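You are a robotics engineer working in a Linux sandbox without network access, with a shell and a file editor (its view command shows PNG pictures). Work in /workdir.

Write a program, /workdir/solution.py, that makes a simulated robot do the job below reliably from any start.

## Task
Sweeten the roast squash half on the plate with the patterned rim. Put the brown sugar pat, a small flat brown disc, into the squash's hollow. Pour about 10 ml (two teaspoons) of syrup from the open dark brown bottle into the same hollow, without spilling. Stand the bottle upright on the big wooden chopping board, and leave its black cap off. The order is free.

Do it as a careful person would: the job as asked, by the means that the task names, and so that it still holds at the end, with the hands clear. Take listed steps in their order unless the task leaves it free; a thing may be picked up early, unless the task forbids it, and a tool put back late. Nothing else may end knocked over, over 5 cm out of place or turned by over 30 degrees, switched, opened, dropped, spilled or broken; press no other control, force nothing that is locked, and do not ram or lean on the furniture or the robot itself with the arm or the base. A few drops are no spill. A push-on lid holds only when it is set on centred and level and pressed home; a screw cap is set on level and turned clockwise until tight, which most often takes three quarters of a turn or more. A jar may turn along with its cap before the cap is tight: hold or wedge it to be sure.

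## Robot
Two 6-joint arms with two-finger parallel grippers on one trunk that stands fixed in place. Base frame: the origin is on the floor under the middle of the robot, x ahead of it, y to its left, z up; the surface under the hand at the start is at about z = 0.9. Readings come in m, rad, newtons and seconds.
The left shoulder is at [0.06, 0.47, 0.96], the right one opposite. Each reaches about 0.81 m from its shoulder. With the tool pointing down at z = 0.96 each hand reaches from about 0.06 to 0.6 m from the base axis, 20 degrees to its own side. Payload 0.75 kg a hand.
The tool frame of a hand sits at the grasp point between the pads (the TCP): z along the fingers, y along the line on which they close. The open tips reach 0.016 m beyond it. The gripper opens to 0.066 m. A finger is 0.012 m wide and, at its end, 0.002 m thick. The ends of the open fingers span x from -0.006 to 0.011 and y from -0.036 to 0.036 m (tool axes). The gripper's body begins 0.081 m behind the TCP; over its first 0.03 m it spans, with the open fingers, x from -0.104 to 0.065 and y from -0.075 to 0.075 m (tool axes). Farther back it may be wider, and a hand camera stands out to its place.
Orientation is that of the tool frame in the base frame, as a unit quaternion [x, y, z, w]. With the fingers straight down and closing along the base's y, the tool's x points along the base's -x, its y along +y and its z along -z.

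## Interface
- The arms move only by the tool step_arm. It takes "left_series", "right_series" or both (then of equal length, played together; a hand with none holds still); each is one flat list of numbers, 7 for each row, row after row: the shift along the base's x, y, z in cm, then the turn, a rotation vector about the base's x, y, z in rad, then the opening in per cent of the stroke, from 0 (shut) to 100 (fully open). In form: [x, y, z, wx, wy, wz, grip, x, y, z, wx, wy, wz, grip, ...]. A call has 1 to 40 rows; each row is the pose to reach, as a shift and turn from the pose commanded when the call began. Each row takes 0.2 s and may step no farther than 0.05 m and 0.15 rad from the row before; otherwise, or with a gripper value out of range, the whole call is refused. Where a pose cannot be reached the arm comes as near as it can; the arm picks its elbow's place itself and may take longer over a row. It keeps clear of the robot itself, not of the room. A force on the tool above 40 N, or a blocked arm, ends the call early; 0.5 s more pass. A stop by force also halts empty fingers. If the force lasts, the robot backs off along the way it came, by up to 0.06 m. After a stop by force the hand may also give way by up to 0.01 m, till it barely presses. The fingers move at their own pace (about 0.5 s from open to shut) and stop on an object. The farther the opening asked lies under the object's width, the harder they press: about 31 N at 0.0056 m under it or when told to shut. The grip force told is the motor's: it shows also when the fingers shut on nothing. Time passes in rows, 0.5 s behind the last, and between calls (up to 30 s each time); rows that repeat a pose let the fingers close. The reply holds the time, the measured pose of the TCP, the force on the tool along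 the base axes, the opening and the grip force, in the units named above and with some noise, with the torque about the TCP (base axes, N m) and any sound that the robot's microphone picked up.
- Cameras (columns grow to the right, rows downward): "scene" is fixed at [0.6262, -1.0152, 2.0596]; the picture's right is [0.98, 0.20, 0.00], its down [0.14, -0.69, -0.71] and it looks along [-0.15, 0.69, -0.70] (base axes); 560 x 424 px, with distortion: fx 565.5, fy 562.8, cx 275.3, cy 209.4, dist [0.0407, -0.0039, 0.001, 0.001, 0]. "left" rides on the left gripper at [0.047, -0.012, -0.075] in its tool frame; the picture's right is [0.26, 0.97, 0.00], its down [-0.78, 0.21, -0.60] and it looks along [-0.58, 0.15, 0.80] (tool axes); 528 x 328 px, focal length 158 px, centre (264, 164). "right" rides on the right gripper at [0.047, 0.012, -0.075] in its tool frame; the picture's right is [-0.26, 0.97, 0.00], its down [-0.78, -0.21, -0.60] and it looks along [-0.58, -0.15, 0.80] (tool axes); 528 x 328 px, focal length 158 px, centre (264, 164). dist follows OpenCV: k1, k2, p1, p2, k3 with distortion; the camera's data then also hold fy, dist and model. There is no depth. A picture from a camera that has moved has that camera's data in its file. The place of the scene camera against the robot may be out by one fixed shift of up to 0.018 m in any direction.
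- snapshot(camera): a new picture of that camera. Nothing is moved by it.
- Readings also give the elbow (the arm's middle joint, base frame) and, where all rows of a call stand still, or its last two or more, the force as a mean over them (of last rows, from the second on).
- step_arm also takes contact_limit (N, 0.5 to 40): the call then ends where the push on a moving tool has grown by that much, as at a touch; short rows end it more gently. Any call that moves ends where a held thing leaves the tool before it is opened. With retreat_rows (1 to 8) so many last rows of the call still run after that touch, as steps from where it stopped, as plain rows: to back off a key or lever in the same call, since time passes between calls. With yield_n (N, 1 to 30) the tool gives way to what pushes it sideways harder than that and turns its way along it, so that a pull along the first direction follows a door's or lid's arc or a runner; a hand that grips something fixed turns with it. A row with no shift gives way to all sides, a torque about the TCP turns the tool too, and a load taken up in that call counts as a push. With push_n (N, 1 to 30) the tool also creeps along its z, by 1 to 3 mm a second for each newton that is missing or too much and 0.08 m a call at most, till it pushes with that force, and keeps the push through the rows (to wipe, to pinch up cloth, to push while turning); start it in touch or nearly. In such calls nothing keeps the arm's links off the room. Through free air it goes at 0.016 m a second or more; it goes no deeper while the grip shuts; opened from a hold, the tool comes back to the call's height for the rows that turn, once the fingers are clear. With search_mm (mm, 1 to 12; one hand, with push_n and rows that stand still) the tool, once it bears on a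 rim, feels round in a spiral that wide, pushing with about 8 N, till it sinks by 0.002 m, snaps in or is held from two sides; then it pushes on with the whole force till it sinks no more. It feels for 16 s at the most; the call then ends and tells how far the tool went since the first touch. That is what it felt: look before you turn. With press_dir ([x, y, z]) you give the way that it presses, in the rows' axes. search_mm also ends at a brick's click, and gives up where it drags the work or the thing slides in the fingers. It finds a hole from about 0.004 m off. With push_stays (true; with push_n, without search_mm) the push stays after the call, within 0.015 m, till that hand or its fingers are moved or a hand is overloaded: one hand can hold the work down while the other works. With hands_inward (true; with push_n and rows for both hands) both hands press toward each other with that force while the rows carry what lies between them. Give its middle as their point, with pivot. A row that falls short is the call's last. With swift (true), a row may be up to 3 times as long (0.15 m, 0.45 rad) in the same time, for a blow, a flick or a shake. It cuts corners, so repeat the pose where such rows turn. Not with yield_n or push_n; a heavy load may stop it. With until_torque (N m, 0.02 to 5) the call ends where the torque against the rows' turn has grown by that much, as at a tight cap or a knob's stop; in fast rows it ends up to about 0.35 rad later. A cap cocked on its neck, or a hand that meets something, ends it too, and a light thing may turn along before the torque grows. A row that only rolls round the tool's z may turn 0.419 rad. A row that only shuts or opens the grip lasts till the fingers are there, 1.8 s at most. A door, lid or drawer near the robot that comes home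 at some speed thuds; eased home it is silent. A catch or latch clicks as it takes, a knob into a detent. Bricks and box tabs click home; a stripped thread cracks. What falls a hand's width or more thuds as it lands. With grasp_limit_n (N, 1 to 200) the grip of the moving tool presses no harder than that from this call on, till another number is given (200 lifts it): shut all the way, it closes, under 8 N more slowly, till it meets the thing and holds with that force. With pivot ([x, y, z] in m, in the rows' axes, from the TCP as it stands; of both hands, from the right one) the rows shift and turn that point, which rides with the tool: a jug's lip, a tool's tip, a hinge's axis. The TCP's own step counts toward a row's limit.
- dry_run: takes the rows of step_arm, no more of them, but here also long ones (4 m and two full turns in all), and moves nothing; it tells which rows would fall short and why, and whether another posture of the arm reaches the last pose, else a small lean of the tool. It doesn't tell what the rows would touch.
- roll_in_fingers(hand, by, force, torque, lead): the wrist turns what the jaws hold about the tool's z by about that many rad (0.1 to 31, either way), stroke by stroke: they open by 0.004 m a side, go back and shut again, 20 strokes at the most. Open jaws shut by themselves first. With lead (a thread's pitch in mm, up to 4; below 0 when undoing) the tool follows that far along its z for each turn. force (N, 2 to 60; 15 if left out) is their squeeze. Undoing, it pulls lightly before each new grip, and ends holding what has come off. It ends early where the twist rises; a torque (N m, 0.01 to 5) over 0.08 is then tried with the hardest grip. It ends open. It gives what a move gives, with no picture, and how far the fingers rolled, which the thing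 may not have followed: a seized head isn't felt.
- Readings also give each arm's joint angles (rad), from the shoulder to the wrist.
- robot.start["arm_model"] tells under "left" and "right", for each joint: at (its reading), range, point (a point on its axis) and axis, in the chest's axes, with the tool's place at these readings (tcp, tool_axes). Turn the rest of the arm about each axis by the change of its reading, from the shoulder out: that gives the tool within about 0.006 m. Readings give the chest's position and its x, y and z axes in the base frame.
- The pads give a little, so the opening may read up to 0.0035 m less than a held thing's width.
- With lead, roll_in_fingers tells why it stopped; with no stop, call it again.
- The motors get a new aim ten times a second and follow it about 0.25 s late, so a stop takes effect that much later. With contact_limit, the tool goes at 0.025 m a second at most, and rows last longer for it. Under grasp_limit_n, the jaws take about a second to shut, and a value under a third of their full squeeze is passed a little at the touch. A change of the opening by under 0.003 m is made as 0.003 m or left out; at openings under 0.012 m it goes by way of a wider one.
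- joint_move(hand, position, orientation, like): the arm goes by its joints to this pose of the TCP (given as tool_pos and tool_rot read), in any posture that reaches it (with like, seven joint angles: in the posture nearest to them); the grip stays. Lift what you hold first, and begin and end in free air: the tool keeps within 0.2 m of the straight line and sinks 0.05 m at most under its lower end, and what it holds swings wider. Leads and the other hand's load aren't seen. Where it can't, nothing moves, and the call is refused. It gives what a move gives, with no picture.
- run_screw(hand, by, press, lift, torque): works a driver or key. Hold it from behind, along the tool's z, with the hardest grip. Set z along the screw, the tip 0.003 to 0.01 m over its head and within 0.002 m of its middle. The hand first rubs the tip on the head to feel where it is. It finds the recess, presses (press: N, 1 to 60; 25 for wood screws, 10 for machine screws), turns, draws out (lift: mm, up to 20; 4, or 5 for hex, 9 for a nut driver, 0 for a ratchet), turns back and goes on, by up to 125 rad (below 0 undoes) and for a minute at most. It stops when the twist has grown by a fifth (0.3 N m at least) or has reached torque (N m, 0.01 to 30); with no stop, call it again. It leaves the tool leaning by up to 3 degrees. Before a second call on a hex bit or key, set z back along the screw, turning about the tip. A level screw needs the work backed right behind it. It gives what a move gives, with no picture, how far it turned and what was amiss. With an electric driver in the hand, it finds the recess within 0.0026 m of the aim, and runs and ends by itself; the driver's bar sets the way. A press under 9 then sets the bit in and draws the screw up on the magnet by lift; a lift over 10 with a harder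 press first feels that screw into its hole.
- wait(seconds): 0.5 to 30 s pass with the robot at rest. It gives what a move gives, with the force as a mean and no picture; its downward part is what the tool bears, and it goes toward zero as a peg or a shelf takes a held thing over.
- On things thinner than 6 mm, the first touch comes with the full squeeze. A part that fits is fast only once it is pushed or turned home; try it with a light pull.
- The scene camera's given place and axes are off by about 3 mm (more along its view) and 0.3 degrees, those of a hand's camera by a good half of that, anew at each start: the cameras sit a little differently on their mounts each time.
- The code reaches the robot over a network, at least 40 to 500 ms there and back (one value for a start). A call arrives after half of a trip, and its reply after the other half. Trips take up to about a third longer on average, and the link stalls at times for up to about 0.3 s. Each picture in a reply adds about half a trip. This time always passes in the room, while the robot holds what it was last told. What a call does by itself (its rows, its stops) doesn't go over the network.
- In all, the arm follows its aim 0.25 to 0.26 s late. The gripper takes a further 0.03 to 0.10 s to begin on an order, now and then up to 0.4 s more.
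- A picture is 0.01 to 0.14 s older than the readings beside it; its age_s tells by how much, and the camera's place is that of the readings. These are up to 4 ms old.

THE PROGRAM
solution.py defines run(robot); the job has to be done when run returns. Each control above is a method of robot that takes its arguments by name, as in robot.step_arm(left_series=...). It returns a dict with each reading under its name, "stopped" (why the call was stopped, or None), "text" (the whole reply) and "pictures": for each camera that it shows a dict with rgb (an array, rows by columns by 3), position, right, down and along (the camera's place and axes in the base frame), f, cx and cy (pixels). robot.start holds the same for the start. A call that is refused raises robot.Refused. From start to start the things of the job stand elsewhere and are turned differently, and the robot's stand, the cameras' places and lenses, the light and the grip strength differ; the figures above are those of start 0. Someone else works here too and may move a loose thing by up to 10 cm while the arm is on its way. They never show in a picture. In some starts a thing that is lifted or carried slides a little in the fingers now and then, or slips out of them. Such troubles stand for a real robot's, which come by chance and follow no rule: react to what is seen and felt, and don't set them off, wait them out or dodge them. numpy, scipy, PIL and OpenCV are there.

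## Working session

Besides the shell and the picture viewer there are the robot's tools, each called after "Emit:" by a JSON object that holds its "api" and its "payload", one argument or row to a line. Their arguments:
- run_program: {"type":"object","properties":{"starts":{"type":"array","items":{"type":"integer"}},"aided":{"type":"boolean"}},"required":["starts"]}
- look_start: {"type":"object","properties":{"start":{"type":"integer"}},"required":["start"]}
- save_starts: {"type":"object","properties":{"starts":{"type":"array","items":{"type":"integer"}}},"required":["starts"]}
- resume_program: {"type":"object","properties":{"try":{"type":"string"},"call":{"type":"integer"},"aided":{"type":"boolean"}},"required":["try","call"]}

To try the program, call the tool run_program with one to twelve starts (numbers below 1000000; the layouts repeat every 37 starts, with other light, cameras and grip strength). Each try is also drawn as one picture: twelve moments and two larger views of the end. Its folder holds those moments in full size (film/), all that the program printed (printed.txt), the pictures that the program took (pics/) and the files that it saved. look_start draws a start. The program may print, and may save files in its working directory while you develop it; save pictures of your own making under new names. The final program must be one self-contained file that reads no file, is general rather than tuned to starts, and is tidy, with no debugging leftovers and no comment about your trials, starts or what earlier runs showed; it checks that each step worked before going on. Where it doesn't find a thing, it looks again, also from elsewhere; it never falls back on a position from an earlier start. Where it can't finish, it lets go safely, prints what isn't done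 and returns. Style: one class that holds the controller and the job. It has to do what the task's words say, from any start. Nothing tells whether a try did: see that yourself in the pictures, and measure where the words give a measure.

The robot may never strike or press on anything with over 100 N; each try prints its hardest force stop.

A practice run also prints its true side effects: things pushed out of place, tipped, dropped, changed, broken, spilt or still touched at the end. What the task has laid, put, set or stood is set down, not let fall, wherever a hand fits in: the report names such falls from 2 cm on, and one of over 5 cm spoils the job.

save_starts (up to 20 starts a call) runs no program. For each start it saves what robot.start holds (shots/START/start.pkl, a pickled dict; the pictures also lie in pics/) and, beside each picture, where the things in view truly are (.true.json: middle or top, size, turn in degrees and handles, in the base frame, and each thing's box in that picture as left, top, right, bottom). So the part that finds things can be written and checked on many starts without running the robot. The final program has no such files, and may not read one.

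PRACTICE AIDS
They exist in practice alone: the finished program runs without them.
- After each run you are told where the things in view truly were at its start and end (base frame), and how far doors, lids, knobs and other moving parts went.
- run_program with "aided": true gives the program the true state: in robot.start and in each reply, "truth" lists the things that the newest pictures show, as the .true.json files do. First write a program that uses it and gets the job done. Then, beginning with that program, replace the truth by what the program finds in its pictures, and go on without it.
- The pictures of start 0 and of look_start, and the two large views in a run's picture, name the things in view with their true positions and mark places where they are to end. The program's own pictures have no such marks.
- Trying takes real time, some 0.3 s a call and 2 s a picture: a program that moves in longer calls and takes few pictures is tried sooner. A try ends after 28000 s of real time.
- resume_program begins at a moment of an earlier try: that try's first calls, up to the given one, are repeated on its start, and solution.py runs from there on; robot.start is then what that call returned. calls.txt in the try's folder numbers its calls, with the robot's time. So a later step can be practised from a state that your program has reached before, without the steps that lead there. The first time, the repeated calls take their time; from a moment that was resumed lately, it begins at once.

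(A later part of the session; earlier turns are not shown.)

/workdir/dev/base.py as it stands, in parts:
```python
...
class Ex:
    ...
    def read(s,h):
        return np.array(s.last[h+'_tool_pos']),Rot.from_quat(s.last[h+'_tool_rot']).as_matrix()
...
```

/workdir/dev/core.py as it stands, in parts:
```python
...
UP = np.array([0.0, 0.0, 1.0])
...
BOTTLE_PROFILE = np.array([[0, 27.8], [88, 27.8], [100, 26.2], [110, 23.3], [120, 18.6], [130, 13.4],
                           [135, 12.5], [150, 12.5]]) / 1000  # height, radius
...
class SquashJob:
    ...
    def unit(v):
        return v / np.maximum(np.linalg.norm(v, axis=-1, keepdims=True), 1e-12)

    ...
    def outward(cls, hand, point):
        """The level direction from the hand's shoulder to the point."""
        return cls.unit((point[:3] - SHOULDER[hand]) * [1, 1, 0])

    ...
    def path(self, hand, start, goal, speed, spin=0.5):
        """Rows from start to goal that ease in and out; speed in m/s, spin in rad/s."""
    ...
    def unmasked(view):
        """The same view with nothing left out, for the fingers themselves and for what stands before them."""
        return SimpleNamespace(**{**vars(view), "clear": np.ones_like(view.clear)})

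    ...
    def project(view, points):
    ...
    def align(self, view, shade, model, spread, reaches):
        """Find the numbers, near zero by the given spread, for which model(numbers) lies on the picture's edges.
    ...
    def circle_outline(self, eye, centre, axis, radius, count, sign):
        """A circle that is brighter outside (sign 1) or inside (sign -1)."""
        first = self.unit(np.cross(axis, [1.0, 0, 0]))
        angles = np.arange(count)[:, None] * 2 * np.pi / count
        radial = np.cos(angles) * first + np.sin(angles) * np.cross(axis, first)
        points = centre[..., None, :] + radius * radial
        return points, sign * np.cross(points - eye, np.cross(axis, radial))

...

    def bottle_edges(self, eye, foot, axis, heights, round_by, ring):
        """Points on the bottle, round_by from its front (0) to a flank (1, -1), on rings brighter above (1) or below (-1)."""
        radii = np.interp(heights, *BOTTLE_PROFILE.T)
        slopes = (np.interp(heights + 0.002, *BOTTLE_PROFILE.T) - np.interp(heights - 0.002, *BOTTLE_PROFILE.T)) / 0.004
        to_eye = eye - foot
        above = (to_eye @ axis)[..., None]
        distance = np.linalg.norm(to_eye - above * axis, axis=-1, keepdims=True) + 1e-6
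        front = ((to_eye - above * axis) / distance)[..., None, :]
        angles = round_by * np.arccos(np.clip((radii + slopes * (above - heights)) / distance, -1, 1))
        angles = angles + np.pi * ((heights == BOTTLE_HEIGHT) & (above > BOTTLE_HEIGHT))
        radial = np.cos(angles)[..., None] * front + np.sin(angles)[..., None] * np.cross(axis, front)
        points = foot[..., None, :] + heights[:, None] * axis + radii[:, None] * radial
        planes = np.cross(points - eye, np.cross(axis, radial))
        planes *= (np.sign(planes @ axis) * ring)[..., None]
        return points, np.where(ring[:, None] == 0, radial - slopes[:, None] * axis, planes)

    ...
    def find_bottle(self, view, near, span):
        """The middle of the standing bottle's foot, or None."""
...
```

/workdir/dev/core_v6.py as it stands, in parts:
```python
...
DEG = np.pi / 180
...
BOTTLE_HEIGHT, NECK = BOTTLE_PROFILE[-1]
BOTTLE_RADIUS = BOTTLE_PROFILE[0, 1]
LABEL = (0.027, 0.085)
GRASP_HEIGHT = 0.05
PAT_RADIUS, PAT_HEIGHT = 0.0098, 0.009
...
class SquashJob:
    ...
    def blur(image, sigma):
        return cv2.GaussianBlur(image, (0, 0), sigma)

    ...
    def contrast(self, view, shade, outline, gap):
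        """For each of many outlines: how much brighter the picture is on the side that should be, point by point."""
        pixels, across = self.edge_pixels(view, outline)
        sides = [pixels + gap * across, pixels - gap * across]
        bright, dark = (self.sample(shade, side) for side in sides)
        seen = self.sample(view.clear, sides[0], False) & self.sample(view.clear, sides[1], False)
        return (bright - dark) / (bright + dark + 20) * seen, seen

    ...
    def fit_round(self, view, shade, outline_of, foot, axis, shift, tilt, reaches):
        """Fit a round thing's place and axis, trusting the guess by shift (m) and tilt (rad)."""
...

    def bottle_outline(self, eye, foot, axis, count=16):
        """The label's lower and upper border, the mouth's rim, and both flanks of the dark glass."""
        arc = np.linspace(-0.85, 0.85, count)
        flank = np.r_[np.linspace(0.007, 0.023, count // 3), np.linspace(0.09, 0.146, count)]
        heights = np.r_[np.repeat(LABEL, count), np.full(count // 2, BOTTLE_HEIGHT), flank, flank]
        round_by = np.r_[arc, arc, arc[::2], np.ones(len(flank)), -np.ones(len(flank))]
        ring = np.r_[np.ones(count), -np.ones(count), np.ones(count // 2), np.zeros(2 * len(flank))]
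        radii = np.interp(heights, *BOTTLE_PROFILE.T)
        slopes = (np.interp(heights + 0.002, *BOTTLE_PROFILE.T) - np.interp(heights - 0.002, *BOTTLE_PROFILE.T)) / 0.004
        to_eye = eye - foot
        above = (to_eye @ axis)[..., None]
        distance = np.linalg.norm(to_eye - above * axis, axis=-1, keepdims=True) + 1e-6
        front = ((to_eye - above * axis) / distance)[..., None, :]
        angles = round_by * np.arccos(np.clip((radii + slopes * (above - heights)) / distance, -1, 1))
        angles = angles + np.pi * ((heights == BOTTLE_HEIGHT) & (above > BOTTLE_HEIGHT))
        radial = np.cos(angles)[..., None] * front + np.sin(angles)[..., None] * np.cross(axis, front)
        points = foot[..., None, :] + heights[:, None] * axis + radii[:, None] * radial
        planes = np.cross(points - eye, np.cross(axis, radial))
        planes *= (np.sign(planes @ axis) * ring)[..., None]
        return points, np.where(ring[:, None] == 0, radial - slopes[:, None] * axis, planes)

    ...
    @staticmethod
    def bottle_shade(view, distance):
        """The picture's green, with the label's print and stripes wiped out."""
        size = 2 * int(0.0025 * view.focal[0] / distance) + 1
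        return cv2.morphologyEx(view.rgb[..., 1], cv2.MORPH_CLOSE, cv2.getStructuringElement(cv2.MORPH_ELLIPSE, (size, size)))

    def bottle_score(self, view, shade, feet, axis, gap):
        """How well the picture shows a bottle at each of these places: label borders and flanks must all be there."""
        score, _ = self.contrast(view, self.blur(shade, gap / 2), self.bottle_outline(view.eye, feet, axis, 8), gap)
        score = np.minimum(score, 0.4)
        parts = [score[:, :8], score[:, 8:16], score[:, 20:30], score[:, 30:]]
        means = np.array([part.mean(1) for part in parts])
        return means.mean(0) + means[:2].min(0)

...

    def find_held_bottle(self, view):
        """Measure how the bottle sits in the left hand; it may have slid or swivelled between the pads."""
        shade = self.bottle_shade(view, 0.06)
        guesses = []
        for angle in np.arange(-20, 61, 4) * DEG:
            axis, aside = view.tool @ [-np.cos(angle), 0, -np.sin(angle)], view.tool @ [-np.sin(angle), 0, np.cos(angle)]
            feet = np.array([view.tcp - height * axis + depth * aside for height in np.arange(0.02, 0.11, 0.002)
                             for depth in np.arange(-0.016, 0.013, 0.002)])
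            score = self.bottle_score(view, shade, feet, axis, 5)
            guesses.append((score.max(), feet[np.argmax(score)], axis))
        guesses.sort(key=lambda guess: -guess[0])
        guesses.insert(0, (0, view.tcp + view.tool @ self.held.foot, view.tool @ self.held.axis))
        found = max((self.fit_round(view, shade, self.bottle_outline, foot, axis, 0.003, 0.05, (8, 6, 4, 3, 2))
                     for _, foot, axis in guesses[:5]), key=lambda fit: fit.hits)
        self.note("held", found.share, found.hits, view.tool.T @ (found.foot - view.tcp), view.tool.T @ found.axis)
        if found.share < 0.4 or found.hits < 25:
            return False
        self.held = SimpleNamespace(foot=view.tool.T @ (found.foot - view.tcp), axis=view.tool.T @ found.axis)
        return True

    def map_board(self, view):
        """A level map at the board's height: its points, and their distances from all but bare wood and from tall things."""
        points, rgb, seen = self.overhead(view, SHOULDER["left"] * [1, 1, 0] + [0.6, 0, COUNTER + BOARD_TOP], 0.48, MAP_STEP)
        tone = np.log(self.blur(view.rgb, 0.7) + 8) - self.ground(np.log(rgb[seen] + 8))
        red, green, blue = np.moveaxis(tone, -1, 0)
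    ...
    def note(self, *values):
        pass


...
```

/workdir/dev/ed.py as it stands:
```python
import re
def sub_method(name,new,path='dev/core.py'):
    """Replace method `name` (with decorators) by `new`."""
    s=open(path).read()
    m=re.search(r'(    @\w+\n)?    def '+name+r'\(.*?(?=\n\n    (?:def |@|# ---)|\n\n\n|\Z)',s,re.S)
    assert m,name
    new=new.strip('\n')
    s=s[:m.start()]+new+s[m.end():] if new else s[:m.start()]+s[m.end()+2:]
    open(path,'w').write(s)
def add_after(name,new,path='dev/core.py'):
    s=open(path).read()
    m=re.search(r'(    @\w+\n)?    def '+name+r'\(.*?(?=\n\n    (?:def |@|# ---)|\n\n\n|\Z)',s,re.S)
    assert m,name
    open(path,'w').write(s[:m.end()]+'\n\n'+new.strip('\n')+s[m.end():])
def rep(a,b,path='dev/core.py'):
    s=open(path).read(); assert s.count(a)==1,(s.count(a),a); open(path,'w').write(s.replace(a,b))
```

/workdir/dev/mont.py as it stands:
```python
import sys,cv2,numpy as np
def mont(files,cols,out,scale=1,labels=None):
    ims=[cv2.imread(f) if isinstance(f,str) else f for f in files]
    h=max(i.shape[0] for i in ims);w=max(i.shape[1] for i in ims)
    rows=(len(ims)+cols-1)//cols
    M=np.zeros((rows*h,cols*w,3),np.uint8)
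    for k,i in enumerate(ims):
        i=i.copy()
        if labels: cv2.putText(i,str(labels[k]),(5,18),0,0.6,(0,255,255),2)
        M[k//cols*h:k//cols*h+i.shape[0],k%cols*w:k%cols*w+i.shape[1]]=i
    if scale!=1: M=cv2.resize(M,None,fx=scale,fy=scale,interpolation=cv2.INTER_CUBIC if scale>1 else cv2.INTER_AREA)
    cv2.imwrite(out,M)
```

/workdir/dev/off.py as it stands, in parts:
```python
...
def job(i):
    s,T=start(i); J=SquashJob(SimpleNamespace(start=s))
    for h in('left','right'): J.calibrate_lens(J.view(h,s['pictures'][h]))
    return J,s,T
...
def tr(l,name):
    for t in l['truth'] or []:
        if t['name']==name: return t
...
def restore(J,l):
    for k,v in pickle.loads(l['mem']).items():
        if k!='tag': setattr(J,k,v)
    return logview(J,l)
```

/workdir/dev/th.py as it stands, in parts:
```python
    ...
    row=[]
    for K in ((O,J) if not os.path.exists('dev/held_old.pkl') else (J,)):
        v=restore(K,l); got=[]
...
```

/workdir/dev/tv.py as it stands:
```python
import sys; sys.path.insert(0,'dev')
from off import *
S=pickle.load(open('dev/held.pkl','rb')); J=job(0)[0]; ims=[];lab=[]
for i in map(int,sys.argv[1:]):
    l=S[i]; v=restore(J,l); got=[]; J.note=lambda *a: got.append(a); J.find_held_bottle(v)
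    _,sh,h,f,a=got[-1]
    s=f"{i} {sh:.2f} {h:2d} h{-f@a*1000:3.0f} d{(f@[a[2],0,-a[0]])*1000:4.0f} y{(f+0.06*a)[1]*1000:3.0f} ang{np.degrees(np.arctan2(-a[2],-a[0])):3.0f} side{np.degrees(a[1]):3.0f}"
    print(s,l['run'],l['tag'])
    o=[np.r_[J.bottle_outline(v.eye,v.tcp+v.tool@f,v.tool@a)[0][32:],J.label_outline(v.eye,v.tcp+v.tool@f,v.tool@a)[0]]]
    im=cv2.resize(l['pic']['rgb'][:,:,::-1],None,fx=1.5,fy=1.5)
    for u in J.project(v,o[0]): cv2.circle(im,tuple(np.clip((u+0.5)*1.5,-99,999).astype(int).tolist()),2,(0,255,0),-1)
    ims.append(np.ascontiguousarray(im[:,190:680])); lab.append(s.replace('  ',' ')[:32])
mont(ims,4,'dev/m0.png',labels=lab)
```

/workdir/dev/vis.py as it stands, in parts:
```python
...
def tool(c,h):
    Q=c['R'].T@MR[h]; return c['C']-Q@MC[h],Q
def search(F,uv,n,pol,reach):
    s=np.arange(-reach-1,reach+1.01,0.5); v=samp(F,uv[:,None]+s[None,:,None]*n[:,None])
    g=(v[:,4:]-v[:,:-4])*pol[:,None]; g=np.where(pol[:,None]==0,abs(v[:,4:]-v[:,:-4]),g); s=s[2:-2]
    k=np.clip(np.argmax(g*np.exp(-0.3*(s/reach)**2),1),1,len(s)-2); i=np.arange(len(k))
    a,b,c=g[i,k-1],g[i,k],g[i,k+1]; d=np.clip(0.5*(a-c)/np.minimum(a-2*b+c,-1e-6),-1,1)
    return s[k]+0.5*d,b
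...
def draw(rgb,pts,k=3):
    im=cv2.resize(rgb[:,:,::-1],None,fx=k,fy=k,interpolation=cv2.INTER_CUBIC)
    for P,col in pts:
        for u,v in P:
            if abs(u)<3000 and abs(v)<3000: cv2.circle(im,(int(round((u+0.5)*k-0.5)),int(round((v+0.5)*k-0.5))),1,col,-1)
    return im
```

View /workdir/dev/m0.png

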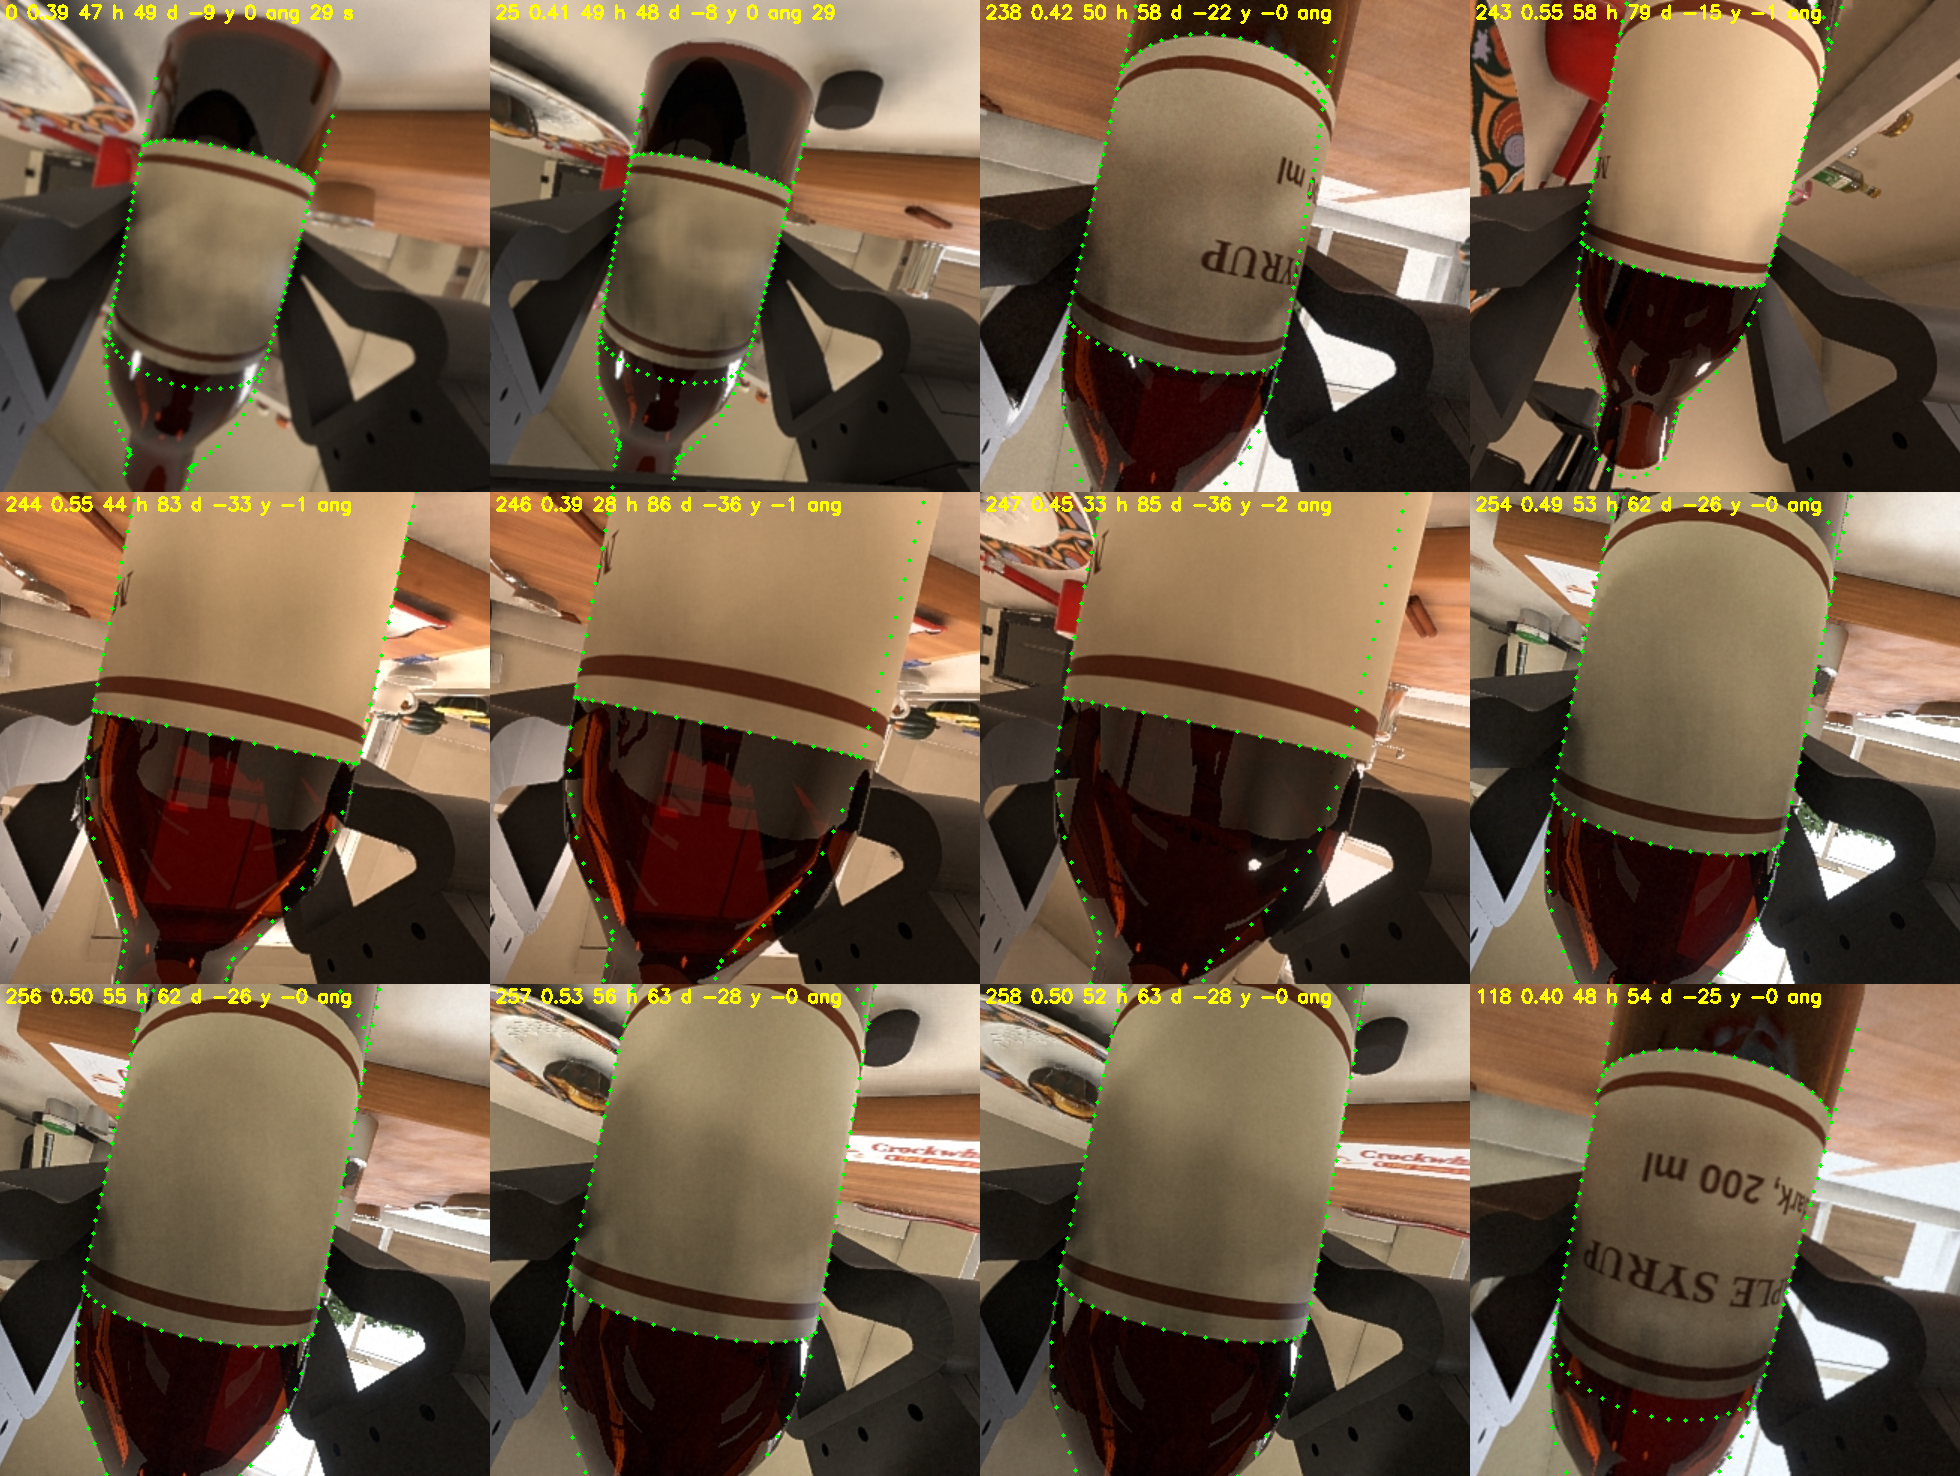

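```bash
cd /workdir && cat > dev/cal_label.py <<'E'
import sys; sys.path.insert(0,'dev')
from off import *
S=pickle.load(open('dev/held.pkl','rb'));O=pickle.load(open('dev/held_old.pkl','rb')); J=job(0)[0]
def outline(eye,foot,axis,R,hs,count=20):
    arc=np.linspace(-0.85,0.85,count); fl=np.linspace(0.035,0.077,count//2)
    heights=np.r_[np.repeat(hs,count),np.tile(fl,4)]; n=count//2
    rb=np.r_[np.tile(arc,6),np.repeat([1,-1,1,-1],n)]; ring=np.r_[np.repeat([1,-1,1,-1,1,-1],count),np.zeros(4*n)]
    core.BOTTLE_PROFILE[:2,1]=R
    p,nn=J.bottle_edges(eye,foot,axis,heights,rb,ring)
    return p,nn*np.r_[np.ones(6*count+2*n),-np.ones(2*n)][:,None]
out=[]
for i in range(0,len(S),4):
    if O[i][0]<0.6 or not -0.012<(O[i][2]@[O[i][3][2],0,-O[i][3][0]]) or -O[i][2]@O[i][3]>0.056: continue
    v=J.unmasked(restore(J,S[i])); f,a=O[i][2:4]
    def m(n):
        ax=J.unit(a+[n[3]*0.47,n[4],-n[3]*0.88])
        hs=np.array([0.027,0.030+n[6],0.0325+n[7],0.0795+n[8],0.082+n[9],0.085])
        return outline(v.eye,v.tcp+v.tool@(f+n[:3]),v.tool@ax,0.0285+n[5],hs)
    n,sh,h=J.align(v,v.rgb[...,1],m,[0.003]*3+[0.05]*2+[0.002]*5,(4,3,2,2,1.5))
    out.append(np.r_[n*1000,sh*100])
out=np.array(out); print(len(out)); print(np.round(np.percentile(out,[15,50,85],axis=0),2))
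E
python3 dev/cal_label.py
```

```text
46
[[ -1.22  -0.76   0.98 -19.04  -9.19   1.22   0.49   0.31  -0.65  -0.76  80.  ]
 [ -0.63  -0.06   1.43 -10.12   0.61   1.27   0.59   0.33  -0.62  -0.63  82.19]
 [ -0.22   0.5    2.19   4.21  11.98   1.33   0.72   0.35  -0.6   -0.5   84.53]]
```

```bash
cd /workdir && cat > dev/e4.py <<'E'
import sys; sys.path.insert(0,'dev')
from ed import *
import re
old=open('dev/core_v6.py').read()
def oldm(name):
    return re.search(r'(    @\w+\n)?    def '+name+r'\(.*?(?=\n\n    (?:def |@|# ---)|\n\n\n|\Z)',old,re.S)[0]
sub_method('bottle_shade',oldm('bottle_shade'))
sub_method('bottle_score',oldm('bottle_score'))
rep("LABEL = (0.027, 0.085)\n","LABEL, LABEL_RADIUS = (0.027, 0.085), 0.0298\nSTRIPES = (0.0306, 0.033, 0.079, 0.0814)  # the borders of the label's two dark stripes\n")
sub_method('bottle_outline','''
    def bottle_outline(self, eye, foot, axis, count=16):
        """The label's lower and upper border, the mouth's rim, and both flanks of the dark glass."""
        arc = np.linspace(-0.85, 0.85, count)
        flank = np.r_[np.linspace(0.007, 0.023, count // 3), np.linspace(0.09, 0.146, count)]
        heights = np.r_[np.repeat(LABEL, count), np.full(count // 2, BOTTLE_HEIGHT), flank, flank]
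        round_by = np.r_[arc, arc, arc[::2], np.ones(len(flank)), -np.ones(len(flank))]
        ring = np.r_[np.ones(count), -np.ones(count), np.ones(count // 2), np.zeros(2 * len(flank))]
        return self.bottle_edges(eye, foot, axis, heights, np.interp(heights, *BOTTLE_PROFILE.T), round_by, ring)
''')
sub_method('label_outline','''
    def label_outline(self, eye, foot, axis, count=16):
        """The label from close by: borders, stripes and flanks. The flanks count both ways, as the room may be darker."""
        arc, flank = np.linspace(-0.85, 0.85, count), np.linspace(STRIPES[1] + 0.002, STRIPES[2] - 0.002, count)
        heights = np.r_[np.repeat([LABEL[0], *STRIPES, LABEL[1]], count), np.tile(flank, 4)]
        round_by = np.r_[np.tile(arc, 6), np.repeat([1, -1, 1, -1], count)]
        ring = np.repeat([1, -1] * 3 + [0] * 4, count)
        points, normals = self.bottle_edges(eye, foot, axis, heights, np.full(len(ring), LABEL_RADIUS), round_by, ring)
        return points, normals * np.repeat([1] * 8 + [-1] * 2, count)[:, None]
''')
rep("def bottle_edges(self, eye, foot, axis, heights, round_by, ring):","def bottle_edges(self, eye, foot, axis, heights, radii, round_by, ring):")
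rep("        radii = np.interp(heights, *BOTTLE_PROFILE.T)\n","")
sub_method('find_held_bottle','''
    def find_held_bottle(self, view):
        """Measure how the bottle sits in the left hand; it may have slid down or inward, or swivelled between the pads."""
        view = self.unmasked(view)
        shade = view.rgb[..., 1]
        soft = self.blur(shade, 1.5)
        heights, depths = np.meshgrid(np.arange(0.03, 0.11, 0.0015), np.arange(-0.042, 0.008, 0.0015))
        guesses = []
        for angle in np.arange(8, 57, 4) * DEG:
            axis, aside = view.tool @ [-np.cos(angle), 0, -np.sin(angle)], view.tool @ [-np.sin(angle), 0, np.cos(angle)]
            feet = view.tcp - np.outer(heights, axis) + np.outer(depths, aside)
            score, _ = self.contrast(view, soft, self.label_outline(view.eye, feet, axis, 6), 3)
            score = np.clip(score, 0, 0.15).sum(1)
            guesses.append((score.max(), feet[np.argmax(score)], axis))
        guesses.sort(key=lambda guess: -guess[0])
        guesses.insert(0, (0, view.tcp + view.tool @ self.held.foot, view.tool @ self.held.axis))
        found = max((self.fit_round(view, shade, self.label_outline, foot, axis, 0.003, 0.05, (7, 5, 3, 2, 2))
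                     for _, foot, axis in guesses[:5]), key=lambda fit: fit.hits)
        self.note("held", found.share, found.hits, view.tool.T @ (found.foot - view.tcp), view.tool.T @ found.axis)
        if found.share < 0.4 or found.hits < 25:
            return False
        self.held = SimpleNamespace(foot=view.tool.T @ (found.foot - view.tcp), axis=view.tool.T @ found.axis)
        return True
''')
E
python3 dev/e4.py; time python3 dev/tv.py 0 25 238 243 244 246 247 254 256 257 258 118
```

```text
0 0.74 119 h 51 d  -4 y  1 ang 27 side  0 036_start10 24check_bottle
25 0.78 124 h 50 d  -2 y  1 ang 29 side  0 036_start9 21check_bottle
238 0.78 124 h 60 d -19 y  1 ang 35 side -1 054_start75 65check_bottle
243 0.78 115 h 79 d  -9 y  0 ang 28 side  0 054_start76 66follow_slide
244 0.73 77 h 82 d -30 y  0 ang 36 side  1 054_start76 73check_bottle
246 0.42 68 h 59 d -31 y -0 ang 13 side -1 054_start76 77check_bottle
247 0.78 72 h 84 d -35 y  0 ang 34 side  0 054_start76 78check_bottle
254 0.75 117 h 61 d -21 y  0 ang 37 side  0 054_start77 76check_bottle
256 0.76 118 h 61 d -21 y  0 ang 37 side  0 054_start77 80check_bottle
257 0.76 108 h 62 d -24 y  0 ang 38 side  0 054_start77 81check_bottle
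258 0.74 103 h 62 d -24 y  0 ang 38 side  0 054_start77 82check_bottle
118 0.76 121 h 56 d -20 y  0 ang 32 side  0 041_start41 76check_bottle
real	0m24.442s
user	0m21.270s
sys	0m3.528s
```

View /workdir/dev/m0.png

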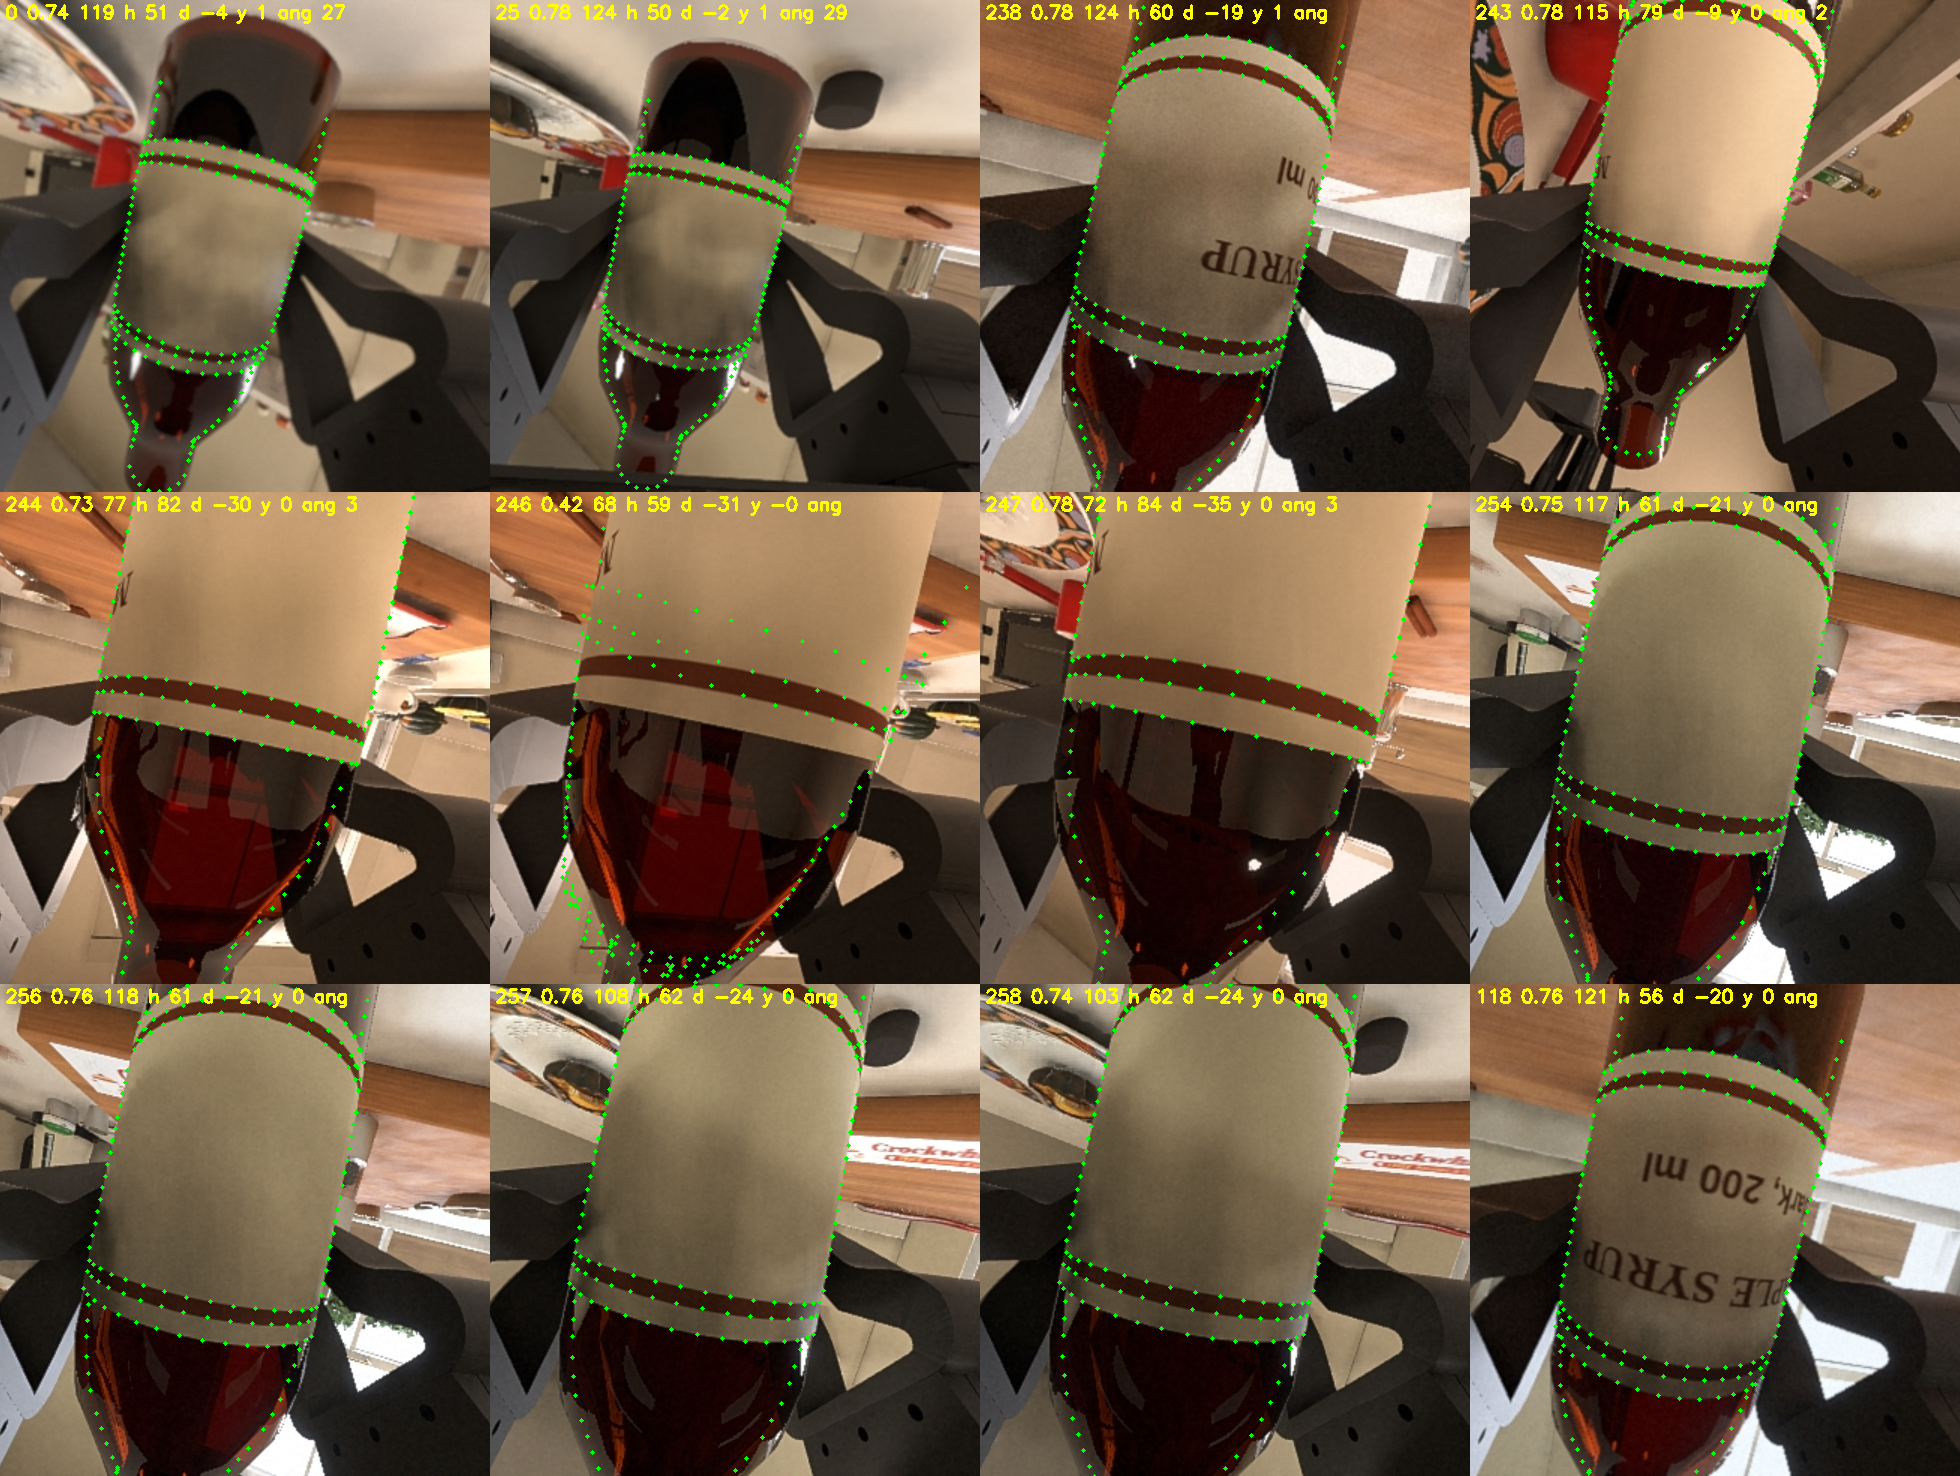

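```bash
cd /workdir && cat > dev/cal_scale.py <<'E'
import sys; sys.path.insert(0,'dev')
from off import *
import glob
J=job(0)[0]; res=[]; keep=[]
for r in sorted(sum([glob.glob(f'runs/{a}_*') for a in ('041','052','053')],[])):
    L=pickle.load(open(r+'/log.pkl','rb')); H=[l for l in L if 'take_bottle' in l['tag']]
    rows=[]
    for l in H[-4:]:
        v=restore(J,l); t=tr(l,'maple syrup bottle')
        if t is None: continue
        f=J.find_bottle(v,foot(t),0.04)
        if f is None: continue
        q=J.fit_round(v,v.rgb[...,1],J.label_outline,f,UP,0.004,0.03,(4,3,2,2,1.5))
        out=J.outward('left',f); mid=q.foot+0.056*q.axis
        rows.append((v.eye@out,(mid-v.eye)@out,q.share,(mid-v.eye)[2],v.eye[2],(foot(t)-v.eye)@out))
        keep.append((l,q.foot-v.tcp,q.axis,v.tool.copy()))
    rows=np.array(rows)
    if len(rows)==4 and rows[:,2].min()>0.55:
        res.append((-np.polyfit(rows[1:,0],rows[1:,1],1)[0],-np.polyfit(rows[:,0],rows[:,1],1)[0],*(rows[:,3]+rows[:,4]-0.9)*1000,*(rows[:,1]-rows[:,5])*1000))
res=np.array(res); print(len(res)); print(np.round(np.percentile(res,[20,50,80],axis=0),3))
pickle.dump(keep[:12],open('dev/pre.pkl','wb'))
E
python3 dev/cal_scale.py
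```

```text
19
[[ 1.024  1.021 52.274 51.908 52.196 52.209  6.68   4.119  2.768  2.016]
 [ 1.048  1.048 59.914 58.503 58.86  58.928  7.818  5.634  4.672  3.74 ]
 [ 1.07   1.064 65.228 64.244 64.872 64.964 10.828  8.706  7.863  7.166]]
```

```bash
cd /workdir && cat > dev/cal_off.py <<'E'
import sys; sys.path.insert(0,'dev')
from off import *
J=job(0)[0]
k=1/1.048; mid=float(sys.argv[1])
core.LABEL=tuple(mid+(np.array(core.LABEL)-0.056)*k); core.STRIPES=tuple(mid+(np.array(core.STRIPES)-0.056)*k); core.LABEL_RADIUS*=k
print(core.LABEL,core.STRIPES,core.LABEL_RADIUS)
K=pickle.load(open('dev/pre.pkl','rb')); ims=[]
for l,f,a,tool in [K[i] for i in (0,1,2,4,5,6,9,10)]:
    v=restore(J,l); f=v.tcp+v.tool@(tool.T@f); a=v.tool@(tool.T@a); f=v.eye+(f+0.056*a-v.eye)*k-mid*a
    q=J.fit_round(v,v.rgb[...,1],J.label_outline,f,a,0.004,0.03,(4,3,2,2,1.5))
    P=np.r_[J.bottle_outline(v.eye,q.foot,q.axis)[0][32:],J.label_outline(v.eye,q.foot,q.axis)[0][:96],J.circle_outline(v.eye,q.foot,q.axis,0.028,40,1)[0]]
    uv=J.project(v,P); im=draw(l['pic']['rgb'],[(uv,(0,255,0))],3); c=(uv.mean(0)*3).astype(int)
    ims.append(np.ascontiguousarray(im[:,max(c[0]-240,0):max(c[0]-240,0)+480]))
mont(ims,4,'dev/m0.png')
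E
python3 dev/cal_off.py 0.056
```

```text
(np.float64(0.028328244274809164), np.float64(0.08367175572519084)) (np.float64(0.031763358778625954), np.float64(0.034053435114503816), np.float64(0.07794656488549619), np.float64(0.08023664122137404)) 0.02843511450381679
```

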